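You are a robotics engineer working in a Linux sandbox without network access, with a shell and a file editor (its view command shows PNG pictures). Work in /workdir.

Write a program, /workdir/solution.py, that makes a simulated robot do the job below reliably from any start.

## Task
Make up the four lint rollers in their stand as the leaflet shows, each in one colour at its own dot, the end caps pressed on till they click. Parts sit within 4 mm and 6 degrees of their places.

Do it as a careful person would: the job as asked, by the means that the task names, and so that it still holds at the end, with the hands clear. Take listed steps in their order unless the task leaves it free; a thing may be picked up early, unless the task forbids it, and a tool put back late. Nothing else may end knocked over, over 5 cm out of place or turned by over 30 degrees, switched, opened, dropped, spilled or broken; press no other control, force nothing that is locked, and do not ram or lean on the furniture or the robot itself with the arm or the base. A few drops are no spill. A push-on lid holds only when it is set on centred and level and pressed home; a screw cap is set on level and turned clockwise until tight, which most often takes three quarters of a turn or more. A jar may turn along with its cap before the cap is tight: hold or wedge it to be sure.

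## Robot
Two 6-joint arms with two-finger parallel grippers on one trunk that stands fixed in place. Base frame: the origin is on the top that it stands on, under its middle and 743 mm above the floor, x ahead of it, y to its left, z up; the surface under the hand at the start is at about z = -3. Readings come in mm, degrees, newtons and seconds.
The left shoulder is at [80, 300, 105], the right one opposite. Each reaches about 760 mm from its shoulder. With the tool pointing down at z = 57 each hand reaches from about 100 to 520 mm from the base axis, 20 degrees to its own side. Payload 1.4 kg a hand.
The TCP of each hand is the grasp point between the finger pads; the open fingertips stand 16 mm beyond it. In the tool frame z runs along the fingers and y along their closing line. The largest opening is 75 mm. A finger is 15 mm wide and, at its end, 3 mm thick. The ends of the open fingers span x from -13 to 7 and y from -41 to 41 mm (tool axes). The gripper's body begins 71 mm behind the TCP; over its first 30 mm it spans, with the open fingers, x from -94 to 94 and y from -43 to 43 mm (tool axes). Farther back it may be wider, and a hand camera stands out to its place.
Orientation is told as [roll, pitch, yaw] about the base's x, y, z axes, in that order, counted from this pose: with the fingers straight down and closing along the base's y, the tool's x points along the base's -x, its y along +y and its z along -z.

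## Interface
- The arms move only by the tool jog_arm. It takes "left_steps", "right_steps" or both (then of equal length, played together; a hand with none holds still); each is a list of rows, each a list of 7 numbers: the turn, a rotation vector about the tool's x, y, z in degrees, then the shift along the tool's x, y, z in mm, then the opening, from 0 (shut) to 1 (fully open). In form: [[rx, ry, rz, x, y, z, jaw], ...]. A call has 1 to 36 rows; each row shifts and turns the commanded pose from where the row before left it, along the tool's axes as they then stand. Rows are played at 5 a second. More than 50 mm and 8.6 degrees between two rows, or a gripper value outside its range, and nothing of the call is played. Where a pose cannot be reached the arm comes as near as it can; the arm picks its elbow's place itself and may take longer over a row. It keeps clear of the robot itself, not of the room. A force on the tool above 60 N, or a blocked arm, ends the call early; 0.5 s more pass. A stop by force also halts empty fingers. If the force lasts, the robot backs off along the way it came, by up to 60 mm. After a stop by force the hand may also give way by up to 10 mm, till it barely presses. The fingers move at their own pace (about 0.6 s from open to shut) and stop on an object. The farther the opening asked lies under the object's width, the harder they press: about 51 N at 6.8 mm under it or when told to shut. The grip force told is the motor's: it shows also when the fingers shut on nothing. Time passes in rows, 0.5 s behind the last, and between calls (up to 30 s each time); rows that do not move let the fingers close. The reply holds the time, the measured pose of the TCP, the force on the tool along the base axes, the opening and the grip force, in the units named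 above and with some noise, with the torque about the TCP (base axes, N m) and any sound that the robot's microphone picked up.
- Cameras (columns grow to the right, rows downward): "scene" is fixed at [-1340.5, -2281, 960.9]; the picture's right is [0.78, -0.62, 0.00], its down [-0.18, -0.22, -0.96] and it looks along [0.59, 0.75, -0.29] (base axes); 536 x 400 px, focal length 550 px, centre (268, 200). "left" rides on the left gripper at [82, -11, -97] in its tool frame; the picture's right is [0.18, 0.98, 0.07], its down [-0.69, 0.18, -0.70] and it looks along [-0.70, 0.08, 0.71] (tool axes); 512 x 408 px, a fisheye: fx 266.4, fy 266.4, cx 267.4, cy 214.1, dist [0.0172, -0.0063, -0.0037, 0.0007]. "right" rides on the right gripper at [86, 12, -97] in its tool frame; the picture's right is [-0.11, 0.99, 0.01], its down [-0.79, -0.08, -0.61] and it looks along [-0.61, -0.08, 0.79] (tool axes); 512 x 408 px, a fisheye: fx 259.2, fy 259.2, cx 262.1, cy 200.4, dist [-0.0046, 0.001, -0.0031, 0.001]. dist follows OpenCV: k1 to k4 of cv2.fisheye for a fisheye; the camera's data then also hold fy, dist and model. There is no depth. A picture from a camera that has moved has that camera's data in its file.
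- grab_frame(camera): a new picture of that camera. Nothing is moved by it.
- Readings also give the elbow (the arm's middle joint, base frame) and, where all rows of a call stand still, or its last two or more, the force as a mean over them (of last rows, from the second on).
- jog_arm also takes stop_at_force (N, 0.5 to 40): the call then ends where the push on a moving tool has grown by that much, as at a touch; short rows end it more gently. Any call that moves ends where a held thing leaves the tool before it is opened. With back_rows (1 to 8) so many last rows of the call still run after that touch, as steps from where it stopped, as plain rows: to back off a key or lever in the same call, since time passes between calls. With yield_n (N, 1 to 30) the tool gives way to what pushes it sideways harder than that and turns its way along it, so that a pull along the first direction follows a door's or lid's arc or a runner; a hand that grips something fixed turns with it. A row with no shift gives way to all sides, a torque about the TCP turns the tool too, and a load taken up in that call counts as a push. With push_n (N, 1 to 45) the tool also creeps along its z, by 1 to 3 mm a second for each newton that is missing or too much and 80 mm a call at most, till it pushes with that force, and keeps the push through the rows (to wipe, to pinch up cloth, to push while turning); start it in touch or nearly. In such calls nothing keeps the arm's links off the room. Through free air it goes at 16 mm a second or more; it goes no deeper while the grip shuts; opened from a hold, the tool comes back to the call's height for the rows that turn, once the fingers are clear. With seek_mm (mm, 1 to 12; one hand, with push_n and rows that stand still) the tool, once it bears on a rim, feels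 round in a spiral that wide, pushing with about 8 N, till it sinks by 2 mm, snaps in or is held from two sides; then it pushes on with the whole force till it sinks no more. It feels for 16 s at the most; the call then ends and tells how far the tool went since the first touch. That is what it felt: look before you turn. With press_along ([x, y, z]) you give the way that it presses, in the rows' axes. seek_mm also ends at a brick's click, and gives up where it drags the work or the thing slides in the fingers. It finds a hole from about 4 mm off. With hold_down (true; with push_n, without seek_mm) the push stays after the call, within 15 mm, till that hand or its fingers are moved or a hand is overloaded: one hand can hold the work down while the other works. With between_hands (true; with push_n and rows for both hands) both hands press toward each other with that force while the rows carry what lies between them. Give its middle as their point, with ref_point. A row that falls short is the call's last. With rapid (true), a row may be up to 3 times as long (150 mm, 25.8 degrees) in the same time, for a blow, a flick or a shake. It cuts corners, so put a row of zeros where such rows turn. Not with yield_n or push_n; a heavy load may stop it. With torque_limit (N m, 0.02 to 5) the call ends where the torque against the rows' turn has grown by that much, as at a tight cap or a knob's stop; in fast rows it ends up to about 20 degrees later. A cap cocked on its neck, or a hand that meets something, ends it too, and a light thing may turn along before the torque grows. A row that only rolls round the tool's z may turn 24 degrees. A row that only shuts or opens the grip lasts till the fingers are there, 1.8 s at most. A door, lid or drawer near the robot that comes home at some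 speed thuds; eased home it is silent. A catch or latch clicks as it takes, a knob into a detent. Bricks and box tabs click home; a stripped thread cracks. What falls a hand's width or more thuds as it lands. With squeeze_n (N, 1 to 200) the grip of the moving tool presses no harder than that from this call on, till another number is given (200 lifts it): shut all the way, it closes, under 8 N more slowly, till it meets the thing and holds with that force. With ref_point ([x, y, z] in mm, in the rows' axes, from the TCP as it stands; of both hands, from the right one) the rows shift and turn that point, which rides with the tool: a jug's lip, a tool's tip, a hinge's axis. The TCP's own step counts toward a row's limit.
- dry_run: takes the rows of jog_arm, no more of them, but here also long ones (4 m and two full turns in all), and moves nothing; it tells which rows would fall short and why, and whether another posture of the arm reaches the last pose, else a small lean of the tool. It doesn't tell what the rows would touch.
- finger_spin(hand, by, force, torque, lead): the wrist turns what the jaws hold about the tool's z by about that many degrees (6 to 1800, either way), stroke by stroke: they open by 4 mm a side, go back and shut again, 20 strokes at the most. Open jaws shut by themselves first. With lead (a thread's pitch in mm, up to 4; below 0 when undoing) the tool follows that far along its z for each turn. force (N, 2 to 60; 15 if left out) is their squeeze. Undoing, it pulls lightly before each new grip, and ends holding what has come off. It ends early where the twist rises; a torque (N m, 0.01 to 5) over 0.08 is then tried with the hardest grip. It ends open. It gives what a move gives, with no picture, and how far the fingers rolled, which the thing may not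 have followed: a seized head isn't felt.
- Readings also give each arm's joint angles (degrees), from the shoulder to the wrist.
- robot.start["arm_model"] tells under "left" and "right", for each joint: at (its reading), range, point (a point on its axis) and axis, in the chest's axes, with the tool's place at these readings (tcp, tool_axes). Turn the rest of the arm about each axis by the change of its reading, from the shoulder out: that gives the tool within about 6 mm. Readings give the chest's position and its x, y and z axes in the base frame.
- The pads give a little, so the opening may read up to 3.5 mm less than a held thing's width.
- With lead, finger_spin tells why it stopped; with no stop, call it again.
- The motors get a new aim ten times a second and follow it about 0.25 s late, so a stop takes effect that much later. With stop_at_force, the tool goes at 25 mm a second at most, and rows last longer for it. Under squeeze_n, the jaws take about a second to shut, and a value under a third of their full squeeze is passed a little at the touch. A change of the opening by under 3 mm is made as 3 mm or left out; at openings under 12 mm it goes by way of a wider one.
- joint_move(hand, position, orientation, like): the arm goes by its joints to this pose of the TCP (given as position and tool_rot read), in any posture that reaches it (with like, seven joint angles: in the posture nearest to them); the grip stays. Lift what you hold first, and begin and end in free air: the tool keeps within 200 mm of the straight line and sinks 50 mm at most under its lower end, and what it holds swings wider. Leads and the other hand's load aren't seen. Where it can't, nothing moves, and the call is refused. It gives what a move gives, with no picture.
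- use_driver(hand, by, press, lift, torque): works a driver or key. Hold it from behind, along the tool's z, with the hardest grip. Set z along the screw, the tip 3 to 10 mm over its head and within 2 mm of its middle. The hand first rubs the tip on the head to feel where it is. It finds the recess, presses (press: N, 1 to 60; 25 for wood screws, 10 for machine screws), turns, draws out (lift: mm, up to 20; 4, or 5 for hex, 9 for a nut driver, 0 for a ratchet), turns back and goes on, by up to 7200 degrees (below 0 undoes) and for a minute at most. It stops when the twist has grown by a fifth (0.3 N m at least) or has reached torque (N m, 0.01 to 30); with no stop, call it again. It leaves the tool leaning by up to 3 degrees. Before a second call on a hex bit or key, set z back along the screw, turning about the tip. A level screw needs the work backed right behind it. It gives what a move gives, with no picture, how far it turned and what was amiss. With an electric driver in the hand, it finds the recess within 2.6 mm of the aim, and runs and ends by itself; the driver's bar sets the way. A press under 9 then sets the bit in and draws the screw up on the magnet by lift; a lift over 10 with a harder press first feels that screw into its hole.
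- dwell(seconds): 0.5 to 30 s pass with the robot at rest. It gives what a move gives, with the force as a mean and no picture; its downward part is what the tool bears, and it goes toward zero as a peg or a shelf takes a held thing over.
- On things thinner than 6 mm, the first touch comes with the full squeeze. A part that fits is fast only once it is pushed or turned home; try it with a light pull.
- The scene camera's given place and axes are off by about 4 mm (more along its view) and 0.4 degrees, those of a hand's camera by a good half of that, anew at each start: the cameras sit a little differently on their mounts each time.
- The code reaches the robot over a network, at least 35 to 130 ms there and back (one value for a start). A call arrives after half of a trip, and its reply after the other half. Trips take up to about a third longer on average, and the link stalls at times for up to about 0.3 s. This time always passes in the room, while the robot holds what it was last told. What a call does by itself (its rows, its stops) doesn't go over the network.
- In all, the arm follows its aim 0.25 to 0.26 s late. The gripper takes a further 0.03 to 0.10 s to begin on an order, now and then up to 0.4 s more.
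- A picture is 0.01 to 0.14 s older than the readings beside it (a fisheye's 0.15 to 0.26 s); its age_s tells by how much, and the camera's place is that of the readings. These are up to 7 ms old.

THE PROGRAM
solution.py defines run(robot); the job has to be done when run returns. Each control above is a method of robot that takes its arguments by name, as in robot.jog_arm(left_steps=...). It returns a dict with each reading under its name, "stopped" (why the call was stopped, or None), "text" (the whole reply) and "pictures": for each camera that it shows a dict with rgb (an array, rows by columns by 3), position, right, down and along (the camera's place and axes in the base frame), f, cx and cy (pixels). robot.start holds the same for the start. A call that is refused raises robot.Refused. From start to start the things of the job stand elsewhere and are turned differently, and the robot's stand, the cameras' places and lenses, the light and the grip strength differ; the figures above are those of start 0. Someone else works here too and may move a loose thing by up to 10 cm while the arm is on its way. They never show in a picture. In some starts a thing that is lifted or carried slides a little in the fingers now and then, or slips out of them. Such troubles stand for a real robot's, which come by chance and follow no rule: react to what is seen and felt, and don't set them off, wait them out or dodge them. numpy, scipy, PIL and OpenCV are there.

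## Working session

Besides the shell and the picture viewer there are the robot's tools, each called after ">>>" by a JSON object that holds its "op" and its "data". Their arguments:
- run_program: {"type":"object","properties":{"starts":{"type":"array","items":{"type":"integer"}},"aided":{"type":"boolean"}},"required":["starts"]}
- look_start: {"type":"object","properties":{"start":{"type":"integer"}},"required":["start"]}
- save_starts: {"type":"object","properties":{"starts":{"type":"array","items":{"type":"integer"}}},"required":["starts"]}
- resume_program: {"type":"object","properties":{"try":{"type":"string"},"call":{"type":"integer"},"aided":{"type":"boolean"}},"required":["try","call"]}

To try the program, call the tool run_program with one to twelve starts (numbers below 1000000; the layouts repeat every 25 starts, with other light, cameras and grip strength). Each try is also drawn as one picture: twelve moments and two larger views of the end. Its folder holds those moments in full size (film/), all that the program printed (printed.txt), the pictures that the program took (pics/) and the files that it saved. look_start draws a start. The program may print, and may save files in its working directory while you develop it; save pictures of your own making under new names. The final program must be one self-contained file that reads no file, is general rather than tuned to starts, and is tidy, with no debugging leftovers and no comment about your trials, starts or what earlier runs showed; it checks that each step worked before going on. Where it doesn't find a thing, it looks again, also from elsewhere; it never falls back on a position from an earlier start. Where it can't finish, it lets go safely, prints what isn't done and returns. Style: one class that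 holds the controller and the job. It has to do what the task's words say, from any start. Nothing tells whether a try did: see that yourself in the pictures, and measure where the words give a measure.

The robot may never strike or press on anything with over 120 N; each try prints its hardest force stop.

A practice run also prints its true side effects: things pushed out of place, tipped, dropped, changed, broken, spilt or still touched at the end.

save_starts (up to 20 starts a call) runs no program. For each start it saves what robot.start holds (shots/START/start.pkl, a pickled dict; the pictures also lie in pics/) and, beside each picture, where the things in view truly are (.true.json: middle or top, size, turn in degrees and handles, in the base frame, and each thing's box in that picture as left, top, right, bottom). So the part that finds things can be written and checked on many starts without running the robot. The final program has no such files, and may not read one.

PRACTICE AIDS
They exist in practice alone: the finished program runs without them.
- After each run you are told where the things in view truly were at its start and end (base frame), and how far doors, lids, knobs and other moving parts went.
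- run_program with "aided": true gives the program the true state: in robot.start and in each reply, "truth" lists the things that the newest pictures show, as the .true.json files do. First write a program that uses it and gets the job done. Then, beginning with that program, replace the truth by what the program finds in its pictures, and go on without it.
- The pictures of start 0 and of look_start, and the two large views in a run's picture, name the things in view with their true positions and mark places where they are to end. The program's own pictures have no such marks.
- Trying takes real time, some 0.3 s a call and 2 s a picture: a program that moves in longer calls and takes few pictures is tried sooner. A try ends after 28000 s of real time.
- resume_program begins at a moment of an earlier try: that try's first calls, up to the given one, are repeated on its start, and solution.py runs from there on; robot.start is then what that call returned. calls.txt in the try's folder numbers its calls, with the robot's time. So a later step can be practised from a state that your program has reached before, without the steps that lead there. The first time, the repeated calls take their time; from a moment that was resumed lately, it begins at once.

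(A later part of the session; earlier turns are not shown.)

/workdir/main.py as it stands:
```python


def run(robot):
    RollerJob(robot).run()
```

```bash
cd /workdir && ls && cat lg.sh && ./lg.sh 032 80 | grep -v 'held thing left' | cut -c1-200 | head -300
```

```text
base.py
build.py
cam0.py
dev.py
dr.py
e1.py
ed.py
fake.py
fake2.py
kfit.py
kfit2.py
kin0.py
lay.py
lg.sh
main.py
mk.sh
mont.py
ortho.py
pics
runs
sfm.py
shots
show.py
slides.py
smoke.py
solution.py
src
st.py
start0
t1.py
t10.py
t11.py
t12.py
t13.py
t14.py
t15.py
t16.py
t17.py
t18.py
t19.py
t2.py
t20.py
t21.py
t22.py
t23.py
t24.py
t25.py
t26.py
t27.py
t28.py
t29.py
t3.py
t30.py
t31.py
t32.py
t33.py
t34.py
t35.py
t36.py
t37.py
t38.py
t39.py
t4.py
t40.py
t41.py
t42.py
t43.py
t44.py
t45.py
t46.py
t47.py
t48.py
t49.py
t5.py
t50.py
t51.py
t52.py
t6.py
t60.py
t61.py
t62.py
t63.py
t64.py
t65.py
t66.py
t67.py
t68.py
t69.py
t7.py
t70.py
t71.py
t72.py
t73.py
t74.py
t75.py
t76.py
t77.py
t78.py
t79.py
t8.py
t80.py
t81.py
t82.py
t83.py
t84.py
t85.py
t86.py
t87.py
t88.py
t89.py
t9.py
t90.py
t91.py
tmp
tt.sh
w_dev.py
w_fr.py
w_g2.py
w_guard.py
w_lag.py
w_survey.py
why.py
zoom.py
#!/bin/bash
for d in /workdir/runs/$1_start*; do echo "== ${d##*/} $(grep -E 'SURVEY|END' $d/log.txt | cut -c1-100 | tr '\n' ' ') moves $(grep -c MOVE $d/log.txt) pushes $(awk '/PRESS/{n=0} / push /{n++} /snap|click/{printf "%d ",n+1}' $d/log.txt)"; grep -E 'SETB|!!|Error|DROP|FOUND' $d/log.txt | grep -v -E 'heard: snap$|has slipped out|heard: thud' | sed "s/array//g; s/'carry_out', //g; s/; the commanded pose is now the measured one//; s/, approached as far as the arm can//" | cut -c1-170 | head -${2:-12}; done
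== 032_start26 78 SURVEY bench -0.4 scale 1.031 missing [] 1709 END real=3343  moves 34 pushes 7 7 
159 DROP rhandle [ 333. -487.  348.]
173 FOUND ('rhandle', 'lying', ([ 340., -547.,   23.]), ([ 0.92,  0.4 , -0.  ]))
189 SETBACK the hand does not get to the red handle ['pick_up']
283 DROP bhandle [ 345. -243.  168.]
295 FOUND ('bhandle', 'lying', ([ 328., -278.,   24.]), ([ 0.63,  0.78, -0.  ]))
311 SETBACK the hand does not get to the blue handle ['pick_up']
398 DROP rring [ 341. -150.  286.]
410 FOUND ('rring', 'standing', ([ 352., -141.,    5.]), ([-0.,  0.,  1.]))
464 DROP gring [356.  27. 316.]
492 FOUND ('gring', 'standing', ([381.,  56.,   5.]), ([-0.,  0.,  1.]))
506 DROP bring [375. -81. 292.]
517 FOUND ('bring', 'standing', ([393., -49.,   5.]), ([-0.,  0.,  1.]))
631 DROP gcore0 [425. 115. 446.]
654 FOUND ('gcore0', 'lying', ([385., 138.,  20.]), ([-0.56,  0.83, -0.08]))
667 DROP gcore2 [114.  62. 366.]
685 FOUND ('gcore2', None) ('grefill3', 'lying', ([320., 316.,  25.]), ([-0.53,  0.85,  0.01]))
716 FOUND ('gcore2', 'lying', ([ 2., 77., 20.]), ([-0.77,  0.64,  0.02]))
730 DROP gcore3 [334. 195. 535.]
861 FOUND ('gcore3', None)
914 SETBACK not found: grey core ['search', 'search']
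914 FOUND GIVE UP gcore3
937 DROP gcore1 [268. 234. 322.]
960 FOUND ('gcore1', 'lying', ([286., 186.,  20.]), ([1.  , 0.06, 0.02])) ('grefill2', None)
974 FOUND ('grefill2', 'lying', ([307., 109.,  24.]), ([-0.64,  0.77, -0.01]))
1224 SETBACK not found: grey refill, grey refill ['search', 'search']
1224 FOUND GIVE UP grefill3
1224 FOUND GIVE UP grefill0
1303 FOUND GIVE UP core ['blue'] list index out of range
1318 DROP grefill1 [365.  88. 446.]
1332 FOUND ('grefill1', 'lying', ([489., 238.,  27.]), ([-0.31,  0.95,  0.01]))
1395 DROP grefill2 [343. 121. 170.]
1406 FOUND ('grefill2', 'lying', ([328., 116.,  23.]), ([-0.64,  0.76, -0.  ]))
1456 FOUND GIVE UP refill ['green'] list index out of range
1470 DROP ocap [387. -30. 354.]
1487 FOUND ('ocap', 'lying', ([ 365., -193.,   21.]), ([ 0.11, -0.99, -0.1 ]))
1500 DROP rcap [295.  82. 261.]
1541 FOUND ('rcap', 'lying', ([331.,  71.,   8.]), ([-0., -0., -1.]))
1632 SETBACK the orange cap lies the other way round ['pick_up']
== 032_start29 76 SURVEY bench -1.2 scale 0.965 missing [] 1726 END real=3496  moves 37 pushes 7 7 8 
89 DROP ohandle [ 462. -477.  256.]
100 FOUND ('ohandle', 'lying', ([ 536., -550.,   20.]), ([ 0.97,  0.26, -0.03]))
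106 SETBACK the orange handle is not where it was ['pick_up']
185 DROP bhandle [360. -53. 236.]
197 FOUND ('bhandle', 'lying', ([456., -35.,  17.]), ([ 0.52,  0.85, -0.01]))
256 DROP ghandle [ 358. -428.  145.]
267 FOUND ('ghandle', 'lying', ([ 368., -438.,   23.]), ([0.99, 0.1 , 0.04]))
326 DROP rhandle [ 289. -221.  137.]
337 FOUND ('rhandle', 'lying', ([ 410., -267.,   17.]), ([ 0.98, -0.19, -0.02]))
390 FOUND ('bcap', 'standing', ([ 452., -150.,    8.]), ([-0., -0.,  1.]))
407 DROP oring [410. -41. 309.]
418 FOUND ('oring', 'standing', ([414., -98.,   5.]), ([-0., -0.,  1.]))
470 DROP rring [ 459. -104.  155.]
483 FOUND ('rring', 'standing', ([432., -79.,   5.]), ([-0.,  0.,  1.]))
534 DROP bring [224.  17. 244.]
546 FOUND ('bring', 'standing', ([200.,  17.,   5.]), ([-0.,  0.,  1.]))
601 DROP gring [256. 101. 247.]
614 FOUND ('gring', 'standing', ([249., 124.,   5.]), ([ 0., -0.,  1.]))
666 DROP gcore2 [239. 196. 266.]
680 FOUND ('gcore2', 'lying', ([219., 224.,  17.]), ([-0.99,  0.17,  0.01]))
736 DROP gcore0 [389. 207. 268.]
750 FOUND ('gcore0', 'lying', ([445., 330.,  18.]), ([0.57, 0.82, 0.04]))
849 DROP gcore1 [596. 139. 314.]
990   !! jog_arm left hand out of reach: row 1 (row 1: the arm would meet the other arm; short by 21.0 mm and 4.0 degrees)
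993 SETBACK the left arm was held up on its way ['search', 'search', 'look_at', 'viewpoint', 'travel']
1179 SETBACK not found: grey core ['search', 'search']
1179 FOUND GIVE UP gcore1
1179 FOUND GIVE UP core ['blue'] list index out of range
1192 DROP grefill2 [387. -16. 348.]
1215 FOUND ('grefill2', 'standing', ([426., -35.,  49.]), ([-0., -0.,  1.]))
1228 DROP grefill3 [542.  75. 404.]
1239 FOUND ('grefill3', 'standing', ([612.,  73.,  49.]), ([-0., -0.,  1.]))
1375 DROP rcap [397. -30. 237.]
1394 FOUND ('rcap', 'lying', ([386., -98.,  20.]), ([-0.87, -0.5 ,  0.  ]))
1407 DROP gcap [ 517. -183.  223.]
1425 FOUND ('gcap', 'lying', ([ 454., -117.,   16.]), ([0.03, 0.51, 0.86]))
1493 DROP ocap [477.   9. 300.]
1521 FOUND ('ocap', 'lying', ([ 472., -118.,   21.]), ([-0.7 ,  0.71,  0.  ]))
1557 FOUND ('rcap', 'lying', ([ 378., -121.,    8.]), ([ 0.01,  0.01, -1.  ]))
== 032_start30 76 SURVEY bench -4.8 scale 0.929 missing [] 650 END real=981  moves 13 pushes 
89 DROP ohandle [ 373. -307.  232.]
100 FOUND ('ohandle', 'lying', ([ 414., -364.,   23.]), ([ 1.  ,  0.01, -0.01]))
105 SETBACK the orange handle is not where it was ['pick_up']
223 DROP ghandle [ 338. -338.  194.]
234 FOUND ('ghandle', 'lying', ([ 459., -475.,   14.]), ([ 0.8 ,  0.59, -0.04]))
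292 DROP rhandle [ 265. -308.  155.]
307 FOUND ('rhandle', 'lying', ([ 303., -299.,   21.]), ([0.61, 0.79, 0.  ]))
359 DROP bring [336.  64. 298.]
373 FOUND ('bring', 'standing', ([375.,  22.,   5.]), ([-0.,  0.,  1.]))
424 DROP rring [ 375. -302.  334.]
435 FOUND ('rring', 'standing', ([ 434., -273.,    5.]), ([-0., -0.,  1.]))
648 SETBACK the orange ring does not go on ['set_down', 'engage']
== 032_start32 102 SURVEY bench -6.8 scale 0.897 missing [] 2242 END real=4576  moves 51 pushes 6 7 6 
102 FOUND ('gcore1', 'standing', ([141., 227.,  45.]), ([ 0., -0.,  1.]))
116 DROP ohandle [ 330. -120.  188.]
127 FOUND ('ohandle', 'lying', ([ 457., -100.,   15.]), ([ 0.52,  0.85, -0.01]))
139 DROP rhandle [ 451. -409.  227.]
150 FOUND ('rhandle', 'lying', ([ 400., -396.,   28.]), ([0.96, 0.27, 0.01]))
209 DROP ghandle [ 385. -339.  144.]
220 FOUND ('ghandle', 'lying', ([ 399., -354.,   23.]), ([0.94, 0.35, 0.04]))
268 DROP bhandle [ 440. -103.  218.]
279 FOUND ('bhandle', 'lying', ([ 412., -169.,   24.]), ([0.02, 1.  , 0.03]))
295 SETBACK a pose is out of the left arm's reach ['pick_up', 'glide', 'glide']
319 FOUND ('rring', 'standing', ([ 361., -118.,    4.]), ([0., 0., 1.]))
350 SETBACK the blue handle is not where it was ['pick_up']
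362 SETBACK a pose is out of the left arm's reach ['pick_up', 'glide', 'glide']
463 DROP bring [ 318. -121.  438.]
477 FOUND ('bring', 'standing', ([421., -85.,   4.]), ([0., 0., 1.]))
490 DROP oring [ 459. -165.  278.]
503 FOUND ('oring', 'standing', ([ 450., -208.,    4.]), ([-0.,  0.,  1.]))
593 DROP gring [378.  51. 395.]
615 FOUND ('gring', 'lying', ([400., 130.,  20.]), ([-0.6 , -0.64,  0.48]))
629 DROP rring [388. -22. 355.]
649 FOUND ('rring', 'standing', ([496., -40.,   4.]), ([ 0., -0.,  1.]))
738 DROP gcore0 [595. 163. 291.]
752 FOUND ('gcore0', 'lying', ([462., 282.,  17.]), ([-0.91,  0.42, -0.01]))
849 DROP gcore1 [281. -98. 303.]
864 FOUND ('gcore1', 'lying', ([351., -90.,  13.]), ([0.81, 0.58, 0.04]))
986 DROP grefill3 [455. 178. 404.]
1000 FOUND ('grefill3', 'lying', ([444., 173.,  21.]), ([-0.99,  0.12, -0.03]))
1012 DROP grefill0 [199. -63. 337.]
1037 FOUND ('grefill0', 'lying', ([323., -74.,  21.]), ([0.99, 0.14, 0.04]))
1205 DROP gcap [294. -39. 234.]
1224 FOUND ('gcap', 'lying', ([405., -26.,   7.]), ([ 0.  ,  0.01, -1.  ]))
1236 DROP rcap [233.  79. 222.]
1262 FOUND ('rcap', 'lying', ([318.,  70.,   8.]), ([-0.01, -0.  , -1.  ]))
1277 DROP bcap [ 414. -156.  290.]
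1295 FOUND ('bcap', 'lying', ([ 446., -128.,    7.]), ([ 0.02,  0.01, -1.  ]))
1310 DROP ocap [ 305. -126.  244.]
1331 FOUND ('ocap', 'lying', ([353., -83.,   8.]), ([ 0.01,  0.01, -1.  ]))
1344 SETBACK the red cap can't be brought to its seat as it is held ['set_down']
1388 SETBACK the red cap lies the other way round ['pick_up']
1569 SETBACK the red cap does not go on ['set_down', 'engage']
1761 SETBACK the red cap does not go on ['set_down', 'engage']
1778 SETBACK the red cap lies the other way round ['pick_up']
1785 SETBACK the red cap lies the other way round ['pick_up']
1956 SETBACK the red cap does not go on ['set_down', 'engage']
1966 FOUND GIVE UP cap ['red', 'orange', 'green', 'blue'] too many tries rcap
== 032_start33 77 SURVEY bench -2.9 scale 0.984 missing [] 1682 END real=3098  moves 39 pushes 2 2 2 
89 DROP ohandle [ 395. -442.  222.]
100 FOUND ('ohandle', 'lying', ([ 415., -461.,   25.]), ([ 1.  , -0.05,  0.  ]))
272 DROP ghandle [ 349. -339.  288.]
285 FOUND ('ghandle', 'lying', ([ 403., -379.,   16.]), ([ 0.92,  0.37, -0.1 ]))
290 SETBACK the green handle is not where it was ['pick_up']
418 SETBACK the red ring is not where it was ['pick_up']
443 FOUND ('rring', 'standing', ([ 484., -198.,    5.]), ([-0., -0.,  1.]))
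459 DROP rring [ 392. -330.  392.]
477 FOUND ('rring', 'standing', ([ 472., -348.,    5.]), ([-0., -0.,  1.]))
609 DROP gcore2 [269.  70. 262.]
626 FOUND ('gcore2', 'lying', ([395., 170.,  22.]), ([0.95, 0.31, 0.05]))
639 DROP gcore0 [ 424. -103.  360.]
654 FOUND ('gcore0', 'lying', ([ 478., -116.,   18.]), ([-0.45,  0.89,  0.01]))
707 DROP gcore3 [349. -17. 352.]
722 FOUND ('gcore3', 'lying', ([ 356., -202.,   17.]), ([-0.01,  1.  ,  0.01]))
867 DROP grefill3 [ 381. -138.  360.]
1056 SETBACK not found: grey refill ['search', 'search']
1056 FOUND GIVE UP grefill3
1118 DROP grefill2 [ 171. -168.  191.]
1130 FOUND ('grefill2', 'standing', ([ 161., -172.,   50.]), ([0., 0., 1.]))
1208 FOUND GIVE UP refill ['orange'] list index out of range
1222 DROP gcap [ 370. -183.  236.]
1306 FOUND ('gcap', 'lying', ([ 410., -148.,    8.]), ([ 0.02,  0.03, -1.  ]))
1320 DROP bcap [ 496. -164.  298.]
1333 FOUND ('bcap', 'standing', ([ 482., -168.,    8.]), ([-0., -0.,  1.]))
1350 DROP rcap [ 300. -240.  262.]
1368 FOUND ('rcap', 'standing', ([ 348., -254.,    8.]), ([-0., -0.,  1.]))
1484 FOUND ('rcap', 'lying', ([123.,  -9.,   8.]), ([ 0.  , -0.01, -1.  ]))
1520 SETBACK the red cap lies the other way round ['pick_up']
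1530 SETBACK the red cap lies the other way round ['pick_up']
== 032_start35 77 SURVEY bench -5.0 scale 0.963 missing [] 1958 END real=3758  moves 51 pushes 2 2 
90 DROP ohandle [ 361. -328.  239.]
101 FOUND ('ohandle', 'lying', ([ 394., -405.,   24.]), ([ 0.82,  0.57, -0.06]))
151 DROP bhandle [ 279. -358.  122.]
162 FOUND ('bhandle', 'lying', ([ 279., -309.,   21.]), ([ 0.85,  0.53, -0.04]))
211 DROP ghandle [ 302. -379.  132.]
222 FOUND ('ghandle', 'lying', ([ 332., -385.,   26.]), ([0.96, 0.28, 0.07]))
231 SETBACK the green handle is not where it was ['pick_up']
288 DROP rhandle [ 275. -331.  173.]
299 FOUND ('rhandle', 'lying', ([ 327., -352.,   26.]), ([0.9 , 0.44, 0.07]))
347 DROP bring [ 149. -167.  394.]
359 FOUND ('bring', 'standing', ([ 168., -269.,    5.]), ([-0.,  0.,  1.]))
375 DROP gring [120. -63. 349.]
387 FOUND ('gring', 'standing', ([135.,  -8.,   5.]), ([0., 0., 1.]))
404 DROP rring [ 28. -20. 320.]
426 FOUND ('rring', 'standing', ([70., 38.,  5.]), ([-0., -0.,  1.]))
484 DROP oring [446. -21. 238.]
501 FOUND ('oring', 'standing', ([481., -78.,   5.]), ([ 0., -0.,  1.]))
576 SETBACK the red ring is not where it was ['pick_up']
599 FOUND ('rring', 'lying', ([ 34., -76.,   3.]), ([-0.01, -0.14,  0.99]))
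752 DROP gcore1 [430. 104. 329.]
780 FOUND ('gcore1', 'lying', ([399.,  61.,  18.]), ([0.89, 0.46, 0.01]))
879 DROP gcore0 [413. 176. 298.]
896 FOUND ('gcore0', None)
1075 SETBACK not found: grey core ['search', 'search']
1075 FOUND GIVE UP gcore0
1118 FOUND GIVE UP core ['blue'] list index out of range
1174 DROP grefill2 [263. 207. 287.]
1185 FOUND ('grefill2', 'standing', ([314., 225.,  49.]), ([-0., -0.,  1.]))
1240 DROP grefill1 [352.  86. 312.]
1256 FOUND ('grefill1', 'lying', ([414., 120.,  21.]), ([ 0.11,  0.99, -0.02]))
1311 DROP ocap [ 406. -122.  248.]
1329 FOUND ('ocap', 'lying', ([ 371., -219.,    8.]), ([ 0.02,  0.02, -1.  ]))
1342 DROP rcap [ 368. -105.  255.]
1363 FOUND ('rcap', 'lying', ([481., -24.,   7.]), ([ 0.02,  0.02, -1.  ]))
1376 DROP gcap [485. -91. 301.]
1393 FOUND ('gcap', 'lying', ([ 500., -210.,   20.]), ([ 0.45,  0.43, -0.79]))
1403 SETBACK the red cap lies the other way round ['pick_up']
1411 SETBACK the red cap lies the other way round ['pick_up']
1450 SETBACK the red cap lies the other way round ['pick_up']
1672 SETBACK the red cap does not go on ['set_down', 'engage']
1688 SETBACK the red cap lies the other way round ['pick_up']
1698 SETBACK the red cap lies the other way round ['pick_up']
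1705 SETBACK the red cap lies the other way round ['pick_up']
1705 FOUND GIVE UP cap ['red', 'orange', 'green'] too many tries rcap
1824 SETBACK the green cap lies the other way round ['pick_up']
1825   !! jog_arm left hand out of reach: row 10 (row 10: the arm would meet the other arm; short by 10.0 mm and 1.0 degrees)
1834 SETBACK the green cap lies the other way round ['pick_up']
1873 SETBACK the green cap lies the other way round ['pick_up']
1880 SETBACK the green cap lies the other way round ['pick_up']
== 032_start38 78 SURVEY bench -1.3 scale 0.965 missing [] 1554 END real=3496  moves 41 pushes 7 6 7 5 
91 DROP ohandle [ 296. -300.  195.]
102 FOUND ('ohandle', 'lying', ([ 225., -417.,   22.]), ([-0.9 ,  0.45,  0.  ]))
156 FOUND ('oring', 'standing', ([ 402., -209.,    5.]), ([-0., -0.,  1.]))
172 DROP ghandle [ 435. -247.  208.]
183 FOUND ('ghandle', 'lying', ([ 398., -371.,   20.]), ([ 0.65,  0.76, -0.06]))
234 DROP bhandle [ 334. -356.  139.]
245 FOUND ('bhandle', 'lying', ([ 341., -371.,   24.]), ([0.97, 0.22, 0.05]))
338 DROP oring [ 398. -161.  269.]
349 FOUND ('oring', 'standing', ([ 418., -195.,    5.]), ([ 0., -0.,  1.]))
407 DROP bring [ 392. -152.  241.]
418 FOUND ('bring', 'standing', ([ 394., -107.,    5.]), ([-0., -0.,  1.]))
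508 DROP rring [187.  76. 297.]
524 FOUND ('rring', 'standing', ([219.,  28.,   5.]), ([ 0., -0.,  1.]))
585 DROP gcore1 [382. -35. 441.]
600 FOUND ('gcore1', 'lying', ([345., -58.,  17.]), ([ 0.45,  0.89, -0.02]))
658 DROP gcore3 [235.  12. 279.]
673 FOUND ('gcore3', 'lying', ([249., -33.,  17.]), ([-0.26,  0.97,  0.02]))
686 DROP gcore2 [311. -88. 317.]
701 FOUND ('gcore2', 'lying', ([294., -32.,  17.]), ([ 0.31,  0.95, -0.  ])) ('gcore1', 'lying', ([417., -93.,  13.]), ([ 0.02,  1.  , -0.08]))
752 SETBACK the grey core is not where it was ['pick_up']
769 FOUND ('gcore1', 'lying', ([411., -89.,  18.]), ([-0.08,  1.  , -0.01]))
894 DROP grefill2 [ 223. -177.  296.]
923 FOUND ('grefill2', 'lying', ([ 323., -137.,   23.]), ([0.91, 0.42, 0.  ]))
938 DROP grefill1 [602. 128. 454.]
949 FOUND ('grefill1', 'standing', ([622., 150.,  49.]), ([-0., -0.,  1.]))
965 DROP grefill0 [249.  60. 349.]
976 FOUND ('grefill0', 'standing', ([249., 114.,  49.]), ([ 0., -0.,  1.]))
1032 DROP grefill3 [386.  45. 264.]
1047 FOUND ('grefill3', 'lying', ([520., 132.,  23.]), ([-0.8,  0.6, -0. ]))
1176 DROP ocap [ 317. -141.  340.]
1187 FOUND ('ocap', 'standing', ([ 387., -147.,    8.]), ([-0., -0.,  1.]))
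1317 DROP gcap [150. -48. 256.]
1343 FOUND ('gcap', 'lying', ([178., -23.,  18.]), ([ 0.13, -0.05,  0.99]))
1356 DROP rcap [227.   2. 235.]
1376 FOUND ('rcap', 'lying', ([231., -12.,   8.]), ([-0.  , -0.01, -1.  ]))
1472 SETBACK the red cap lies the other way round ['pick_up']
1478 SETBACK the red cap lies the other way round ['pick_up']
== 032_start81 236 SURVEY bench -3.3 scale 0.949 missing ['grefill1'] 2250 END real=4332  moves 50 pushes 5 5 
119 FOUND ('bstand', 'standing', ([ 180., -186.,   20.]), ([0., 0., 1.])) ('grefill1', None)
165 FOUND ('grefill1', None)
236 SETBACK not found: grey refill ['search', 'search']
236 FOUND GIVE UP grefill1
248 FOUND slide [101. 137. 196. 264.] [133. 157. 207. 269.] [19.  1. -0.] 7.0
262 DROP rhandle [ 278. -388.  199.]
273 FOUND ('rhandle', 'lying', ([ 342., -446.,   18.]), ([ 0.75,  0.66, -0.1 ]))
464 DROP bhandle [ 261. -367.  159.]
475 FOUND ('bhandle', 'lying', ([ 259., -361.,   15.]), ([ 0.99, -0.13, -0.  ]))
675 SETBACK the blue handle does not go on ['set_down', 'engage']
755 FOUND ('gcore3', 'standing', ([99.,  4., 47.]), ([ 0., -0.,  1.]))
959 SETBACK the blue handle does not go on ['set_down', 'engage']
1063 DROP gring [ 426. -132.  324.]
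1077 FOUND ('gring', 'standing', ([ 409., -112.,    5.]), ([-0., -0.,  1.]))
1134 DROP rring [357. -66. 211.]
1152 FOUND ('rring', 'lying', ([ 369., -121.,   15.]), ([ 0.52, -0.07,  0.85]))
1239 DROP gcore1 [176.  91. 276.]
1261 FOUND ('gcore1', 'standing', ([518.,  43.,  47.]), ([ 0., -0.,  1.]))
1312 DROP gcore0 [222.   5. 298.]
1342 FOUND ('gcore0', 'lying', ([152., 215.,  20.]), ([-0.27,  0.96,  0.04]))
1356 SETBACK the fingers did not close on the grey core ['pick_up']
1369 SETBACK the fingers did not close on the grey core ['pick_up']
1382 SETBACK the fingers did not close on the grey core ['pick_up']
1389 SETBACK the grey core is not where it was ['pick_up']
1405 DROP gcore3 [ 79. -26. 382.]
1421 FOUND ('gcore3', 'standing', ([554.,  42.,  47.]), ([0., 0., 1.]))
1470 SETBACK the grey core is not where it was ['pick_up']
1480 SETBACK the grey core is not where it was ['pick_up']
1554 FOUND ('gcore1', 'lying', ([96., 11., 17.]), ([0.75, 0.66, 0.01]))
1606 SETBACK the grey core is not where it was ['pick_up']
1676 FOUND ('gcore3', 'lying', ([  19., -108.,   16.]), ([0.19, 0.98, 0.  ]))
1735 DROP grefill3 [ 363. -167.  309.]
1749 FOUND ('grefill3', 'lying', ([ 376., -169.,   21.]), ([-0.26,  0.97, -0.01]))
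1762 DROP grefill2 [ 479. -180.  368.]
1774 FOUND ('grefill2', 'standing', ([518.,  37.,  48.]), ([-0., -0.,  1.]))
1787 DROP grefill0 [206. 129. 263.]
1803 FOUND ('grefill0', 'standing', ([156., 175.,  48.]), ([-0., -0.,  1.])) ('gcap', None)
1817 FOUND ('gcap', 'standing', ([317., -92.,   8.]), ([0., 0., 1.]))
1848 FOUND ('grefill3', 'lying', ([ 312., -188.,   22.]), ([ 0.03,  1.  , -0.02])) ('grefill0', 'lying', ([ 384., -109.,   23.]), ([-0.5 ,  0.87, -0.06]))
1967 FOUND GIVE UP refill ['red'] list index out of range
1983 DROP ocap [221. -93. 354.]
2006 FOUND ('ocap', 'standing', ([262., -96.,   8.]), ([0., 0., 1.]))
```

```bash
cd /workdir && wc -l src/*.py main.py w_dev.py && cat src/f_job.py
```

```text
   367 src/a_geometry.py
   366 src/b_vision.py
   519 src/c_belief.py
   358 src/d_motion.py
   291 src/e_plan.py
   358 src/f_job.py
     4 main.py
   108 w_dev.py
  2371 total

    # ------------------------------------------------------------------------------------------ handling a part

    def watch(self):
        """Look with both cameras. For each thing's slot: True if one sees it, False if it is missing, else None."""
        first, second = (self.look(arm).seen for arm in sorted(self.arms.values(), key=lambda arm: not arm.held))
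        return {slot: seen if second[slot] is None else seen or second[slot] for slot, seen in first.items()}

    def verify(self, thing):
        """Whether a thing is seen where it is believed to be, if need be from other viewpoints."""
        seen = self.watch()[thing.slot]
        for _ in range(2):
            view = not seen and self.look_at(self.middle(thing))
            seen = view.seen[thing.slot] if view else seen
        return seen

    def stand_by(self, arm, seat, placing, postures):
        """Take the other arm out of the way of this one's postures, to where it sees the seat from the side."""
        other = self.arms[OTHER[arm.hand]]
        mouth, heading = self.seat_pose(seat)[0] + Z * seat.entry, np.cross(placing.R[:, 1], Z)
        if not self.viewpoint(other, mouth, 210, 25, heading, np.vstack([postures, placing.postures, arm.q]), 25):
            self.withdraw(other)

    def upended(self, thing):
        """A part's pose on its parent, counted from its other end."""
        return thing.p + thing.R[:, 2] * HEIGHT[thing.kind] * self.scale, thing.R @ turn(0, 180)

    def pick_up(self, arm, thing, picking):
        """Take a part from where it rests, looking at it on the way in, and lift it."""
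        def grasp(back):
            p, R = self.pose(thing)
            return p + R @ (picking.p - back * picking.R[:, 2]), R @ picking.R

        planned, hover = grasp(0)[0], grasp(BACK_OFF[thing.kind])
        self.attempt = arm, picking.postures[0]
        arm.jaw = min(picking.width + GRASP_ROOM, FULL_OPENING)
        self.travel(arm, joint_angles(arm, *hover))
        for back, tolerance in ((14, 2.5), (0, 1.1)):
            view = self.study(self.still_picture(arm))
            seen, axis = view.seen[thing.slot], self.pose(thing)[1][:, 2]
            if seen and thing.kind == "cap" and self.top_side(thing, self.middle(thing), axis, [view]) @ axis < 0:
                self.put(thing, "lying", None, *self.upended(thing), np.ones(6))
                self.glide(arm, *hover)
                raise RuntimeError(f"the {thing.colour} cap lies the other way round")
            if seen is False or (back and not seen) or length(grasp(0)[0] - planned) > 10:
                thing.missed += not seen
                self.glide(arm, *hover)
                raise RuntimeError(f"the {thing.colour} {thing.kind} is not where it was")
            if not self.settle(arm, *grasp(back), tolerance):
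                self.glide(arm, *hover)
                raise RuntimeError(f"the hand does not get to the {thing.colour} {thing.kind}")
        self.set_jaws(arm, 0, SQUEEZE[thing.kind])
        if abs(arm.opening + 1 - picking.width) > 5:
            self.set_jaws(arm, picking.width + GRASP_ROOM)
            self.loosen(thing, 3)
            self.glide(arm, *hover)
            raise RuntimeError(f"the fingers did not close on the {thing.colour} {thing.kind}")
        if picking.upended:
            thing.p, thing.R = self.upended(thing)
        arm.held, arm.width, arm.origin = thing, picking.width, self.present_seat(thing)
        self.put(thing, "held", arm, *self.pose(thing), np.full(6, 0.2))
        self.loosen(thing, 1.2)
        thing.p[1] -= (thing.p - thing.R[:, 2] * (thing.p @ thing.R[:, 2]))[1]
        p, R = self.pose(arm)
        self.glide(arm, p + Z * LIFT, R)
        self.check_hold(arm)

    def check_hold(self, arm):
        """Measure how a part sits in the fingers, where it may have tipped, or slid down or along its axis."""
        def support(p, slack):
            thing.p = p
            fit = self.fit_outline(view, thing, slack)
            return fit.support if fit else 0

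        thing, view = arm.held, self.still_picture(arm)
        places = [thing.p] + [thing.p - way * slide for way in (thing.R[:, 2], self.pose(arm)[1][2])
                              for slide in np.arange(5, 0.15 * HEIGHT[thing.kind] + 10, 5)]
        supports = np.array([support(p, 1.5) for p in places])
        slid = supports.max() > max(supports[0] + 0.06, 0.45)
        tipped = supports[0] > support(places[0], 0) + 0.1
        thing.p = places[supports.argmax() if slid else 0]
        self.loosen(thing, 2 if slid or tipped else 0.5)
        if not self.study(view).seen[thing.slot]:
            view = self.still_picture(arm)
            covariance = self.covariance.copy()
            self.loosen(thing, 3)
            if not self.track(view, thing, 4):
                self.covariance = covariance

    def carrying_pose(self, arm, seat, placing, height, offset=0):
        """The tool pose that holds the part as it is to rest in a seat, this far above the seat."""
        p, R = self.seat_pose(seat)
        axes = align(placing.R @ arm.held.R[:, 2], R[:, 2]) @ placing.R
        return p + self.way_up(seat) * height + offset - axes @ arm.held.p, axes

    def offset_from(self, seat, thing):
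        """How far a part's foot is above a seat, and its way aside from there."""
        offset, up = self.pose(thing)[0] - self.seat_pose(seat)[0], self.way_up(seat)
        return offset @ up, offset - up * (offset @ up)

    def line_up(self, arm, seat, placing, aside):
        """Bring the held part just over the mouth of its seat, in hops that get the joints past their friction."""
        bias = np.zeros(3)
        for hop in range(7):
            self.glide(arm, *self.carrying_pose(arm, seat, placing, seat.entry + 11, 4 * placing.R[:, 1]))
            self.glide(arm, *self.carrying_pose(arm, seat, placing, seat.entry + 3, aside + bias))
            miss = self.offset_from(seat, arm.held)[1] - aside
            if length(miss) < LINE_UP[arm.held.kind] * (1 + hop / 6):
                return
            bias = np.clip(bias - 0.5 * miss, -3, 3)

    def stir(self, arm, seat, placing, height):
        """Lower a handle in a narrow spiral, so that it finds the hole under its socket's funnel."""
        shares = np.linspace(0, 1, 17)[1:]
        top = self.offset_from(seat, arm.held)[0]
        p, R = self.carrying_pose(arm, seat, placing, top + (height - top) * shares[:, None],
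                                  turn(2, 720 * shares) @ X * np.minimum(12 - 12 * shares, 3)[:, None])
        self.drive(arm, joint_angles(arm, p, R[None]), free=False)

    def engage(self, arm, seat, placing):
        """Line the held part up with its seat and start it; where it catches, lift it and try again a bit aside."""
        def entered():
            height, aside = self.offset_from(seat, thing)
            return height < seat.entry - ENTERED[thing.kind] and length(aside) < 3.5

        thing, goal = arm.held, max(seat.entry - 11, 0)
        for attempt in range(14):
            self.glide(arm, *self.carrying_pose(arm, seat, placing, seat.entry + 9))
            if attempt:
                self.check_hold(arm)
            self.play(arm, [arm.command])
            seen = self.watch()
            if False in (seen[thing.slot], seen[seat.parent.slot]) and attempt < 2:
                continue
            if seat.parent.missed >= 3:
                break
            radius = 0.5 * LINE_UP[thing.kind] * np.sqrt(max(attempt - 1, 0))
            self.line_up(arm, seat, placing, turn(2, 137.5 * attempt) @ X * radius)
            p, R = self.pose(arm)
            self.glide(arm, p - (self.offset_from(seat, thing)[0] - goal) * self.way_up(seat), R, 4, free=False)
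            if seat.rest == "socketed" and not entered():
                self.stir(arm, seat, placing, goal)
            self.shake(seat)
            if entered() and self.watch() and entered():
                return
        self.glide(arm, *self.carrying_pose(arm, seat, placing, seat.entry + ARRIVAL[thing.kind]))
        raise RuntimeError(f"the {thing.colour} {thing.kind} does not go on")

    def shake(self, seat):
        """What carries a seat may have shifted when it was touched."""
        self.loosen(self.stand, 0.15)
        for thing in self.roller(seat.parent):
            self.loosen(thing, 0.5)

    def lower(self, arm, seat, placing):
        """Lower the held part toward its seat, as far as planned or as the arm reaches."""
        heights = np.arange(placing.slide - 1, self.offset_from(seat, arm.held)[0] - 2, 2)
        heights = [height for height in heights
                   if joint_room(arm, joint_angles(arm, *self.carrying_pose(arm, seat, placing, height))) > -4.5]
        for height in heights[::15][::-1]:
            self.glide(arm, *self.carrying_pose(arm, seat, placing, height), step=8, free=False)

    def back_off(self, arm, distance, upward):
        """Draw the open fingers away from a part: upward, or as nearly backward as the arm can."""
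        p, R = self.pose(arm)
        goals = p + distance * unit(np.linspace(Z if upward else -R[:, 2], Z, 6))
        room = joint_room(arm, joint_angles(arm, goals, R[None]))
        self.glide(arm, goals[np.minimum(room, -3).argmax()], R)

    def set_down(self, arm, seat):
        """Bring the held part to a seat, lower it, let go and see that it sits there."""
        thing = arm.held
        placing = self.placing_as_held(arm, seat)
        if placing.merit == -np.inf:
            raise RuntimeError(f"the {thing.colour} {thing.kind} can't be brought to its seat as it is held")
        self.attempt = arm, placing.postures[0]
        arrival = self.carrying_pose(arm, seat, placing, seat.entry + ARRIVAL[thing.kind])
        self.travel(arm, joint_angles(arm, *arrival))
        self.check_hold(arm)
        if seat.entry:
            if self.arms[OTHER[arm.hand]].watched is None:
                self.stand_by(arm, seat, placing, arm.q)
            self.engage(arm, seat, placing)
        self.lower(arm, seat, placing)
        self.set_jaws(arm, arm.width + RELEASE_ROOM)
        arm.held = None
        self.put(thing, seat.rest, seat.parent, *self.seat_pose(seat), LANDING[seat.rest])
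        thing.seat = seat.name
        self.shake(seat)
        self.back_off(arm, BACK_OFF[thing.kind], placing.upward)
        self.play(arm, [arm.command])
        if not self.verify(thing):
            raise RuntimeError(f"the {thing.colour} {thing.kind} is not seen in its seat")
        if self.offset_from(seat, thing)[0] > 5:
            if seat.rest == "socketed":
                self.put(thing, "lying", None, *self.pose(thing), np.ones(6))
            raise RuntimeError(f"the {thing.colour} {thing.kind} is not down in its seat")

    def push_down(self, arm):
        """Push straight down with the fingertips, harder and harder till there is a click; True if there was one."""
        def fingertips():
            p, R = self.read_pose(arm.hand)
            return p + R @ FINGERTIPS

        spot, chain, rest = fingertips(), arm_chain(AS_READ[arm.hand], arm.q), arm.command
        steering, commands, self.clicked = np.zeros(3), [rest], False
        try:
            for force in PUSHES:
                commands.append(rest + deflection(chain, spot, steering - Z * force))
                self.play(arm, np.linspace(*commands[-2:], 3)[1:])
                drift = (fingertips() - spot) * [1, 1, 0]
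                if self.clicked or length(drift) > 14:
                    break
                steering -= 0.25 * drift
        except RuntimeError:
            commands = [rest]
        self.play(arm, commands[::-1])
        return self.clicked

    def press_on(self, cap):
        """Press a cap home with the shut fingertips on its middle."""
        def over_cap(height):
            p, R = self.pose(cap)
            return p + R[:, 2] * HEIGHT["cap"] * self.scale + Z * height - pressing.R @ FINGERTIPS, pressing.R

        seat = self.seat(*cap.seat)
        arm, pressing = self.best_pressing(cap)
        self.attempt = arm, pressing.postures[0]
        self.stand_by(arm, seat, pressing, arm.q)
        arm.jaw = 0
        self.travel(arm, joint_angles(arm, *over_cap(28)))
        self.study(self.still_picture(arm))
        self.glide(arm, *over_cap(10))
        self.play(arm, [arm.command])
        if not self.watch()[cap.slot]:
            raise RuntimeError(f"the {cap.colour} cap is not on its roller")
        if not self.settle(arm, *over_cap(4), 1.0, FINGERTIPS):
            raise RuntimeError(f"the fingertips do not get to the {cap.colour} cap")
        self.glide(arm, *over_cap(-3), free=False)
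        cap.home = self.push_down(arm)
        self.glide(arm, *over_cap(28), free=False)
        self.shake(seat)
        self.covariance[cap.slot + 2, cap.slot + 2] += 9
        self.play(arm, [arm.command])
        self.watch()
        if not cap.home:
            raise RuntimeError(f"the {cap.colour} cap did not click")

    def slide_stand(self):
        """Slide the empty stand a little, by its end socket, away from an arm that has no room to work there."""
        def grasp(p, R, height=0):
            return p + R @ socket + Z * height, R @ pinching.R

        stand, width = self.stand, 2 * RADIUS["socket"] * self.scale
        end = 3 * self.elbow_room(*self.pose(stand))[::3].argmin()
        socket = (socket_place(end) + Z * (HEIGHT["socket"] - 5)) * self.scale
        arm, pinching = self.best_pinching(socket)
        self.attempt = arm, pinching.postures[0]
        self.withdraw(self.arms[OTHER[arm.hand]])
        arm.jaw = width + GRASP_ROOM
        self.travel(arm, joint_angles(arm, *grasp(*self.pose(stand), LIFT)))
        if not self.study(self.still_picture(arm)).seen[stand.slot]:
            stand.missed += 1
            raise RuntimeError("the stand is not where it was")
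        self.glide(arm, *grasp(*self.pose(stand), 30))
        if self.settle(arm, *grasp(*self.pose(stand)), 2):
            stand.slid, before = True, self.pose(arm)[0]
            self.set_jaws(arm, 0, SQUEEZE["handle"])
            self.glide(arm, *grasp(*self.dragged(socket, self.best_drag(socket))), step=5, free=False)
            shift = (self.pose(arm)[0] - before) * [1, 1, 0]
            self.put(stand, "standing", None, *self.dragged(socket, shift), [5, 5, 9, 0.02, 0.02, 3])
            self.set_jaws(arm, width + GRASP_ROOM)
        self.back_off(arm, LIFT, True)
        if not stand.slid or not self.verify(stand):
            raise RuntimeError("the stand is not seen in its new place")

    # ------------------------------------------------------------------------------------------ the whole job

    def lacking(self, kind):
        """The colours of the rollers that don't have their part of this kind yet."""
        return [colour for colour in COLOURS
                if not self.occupant(kind, colour) or self.occupant(kind, colour).colour not in (colour, "grey")]

    def stand_is_cramped(self):
        return (not self.stand.slid and len(self.free_sockets()) == 4
                and self.elbow_room(*self.pose(self.stand)).min() < ELBOW_ROOM)

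    def loose_caps(self):
        return [thing for thing in self.things if thing.kind == "cap" and thing.seat and not thing.home]

    def carry_out(self, move):
        self.stand_by(move.arm, move.seat, move.placing, move.picking.postures)
        self.pick_up(move.arm, move.thing, move.picking)
        self.set_down(move.arm, move.seat)

    def put_back(self, arm):
        """Free a hand after a setback: set down what it still holds, or note that this has slipped out."""
        thing = arm.held
        if arm.opening < arm.width - 6:
            self.lose(thing)
            arm.held = None
            return
        for seat in [arm.origin] + self.spare_seats(thing):
            if self.placing_as_held(arm, seat).merit > -np.inf:
                self.set_down(arm, seat)
                return
        raise RuntimeError(f"there is no place to set down the {thing.colour} {thing.kind}")

    def inspect(self):
        """Look at each roller once more; True if nothing is missing from any."""
        for colour in COLOURS:
            self.look_at(self.seat_pose(self.seat("core", colour))[0] + Z * 60)
        return all(thing.missed < 2 for thing in self.things)

    def work(self):
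        """Fit the parts in the leaflet's order, and take up again after each setback."""
        self.survey()
        setbacks = 0
        for _ in range(70):
            self.attempt = None
            try:
                for arm in self.arms.values():
                    if arm.held:
                        self.put_back(arm)
                self.search()
                kind = next((kind for kind in ORDER if self.lacking(kind)), None)
                if self.stand_is_cramped() and setbacks < 5:
                    self.slide_stand()
                elif self.loose_caps():
                    self.press_on(self.loose_caps()[0])
                elif kind:
                    self.carry_out(self.next_move(kind, self.lacking(kind)))
                elif self.inspect():
                    return
            except (RuntimeError, self.robot.Refused) as setback:
                print("Setback:", setback)
                if self.attempt:
                    self.attempt[0].failures.append(self.attempt[1])
                setbacks += SETBACKS / 2 if str(setback).startswith("not found") else 1
                if setbacks > SETBACKS:
                    raise

    def run(self):
        """Do the job; in any case end with the hands empty and clear, and tell what isn't done."""
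        try:
            self.work()
        except (RuntimeError, self.robot.Refused) as error:
            print("Stopped:", error)
        for arm in 2 * list(self.arms.values()):
            try:
                if arm.held:
                    self.put_back(arm)
                self.withdraw(arm)
            except (RuntimeError, self.robot.Refused) as error:
                print("While clearing away:", error)
        undone = [f"no {kind} at {', '.join(self.lacking(kind))}" for kind in ORDER if self.lacking(kind)]
        undone += [f"the {cap.colour} cap has not clicked" for cap in self.loose_caps()]
        print("Not done: " + "; ".join(undone) if undone else "All four rollers are made up.")
```

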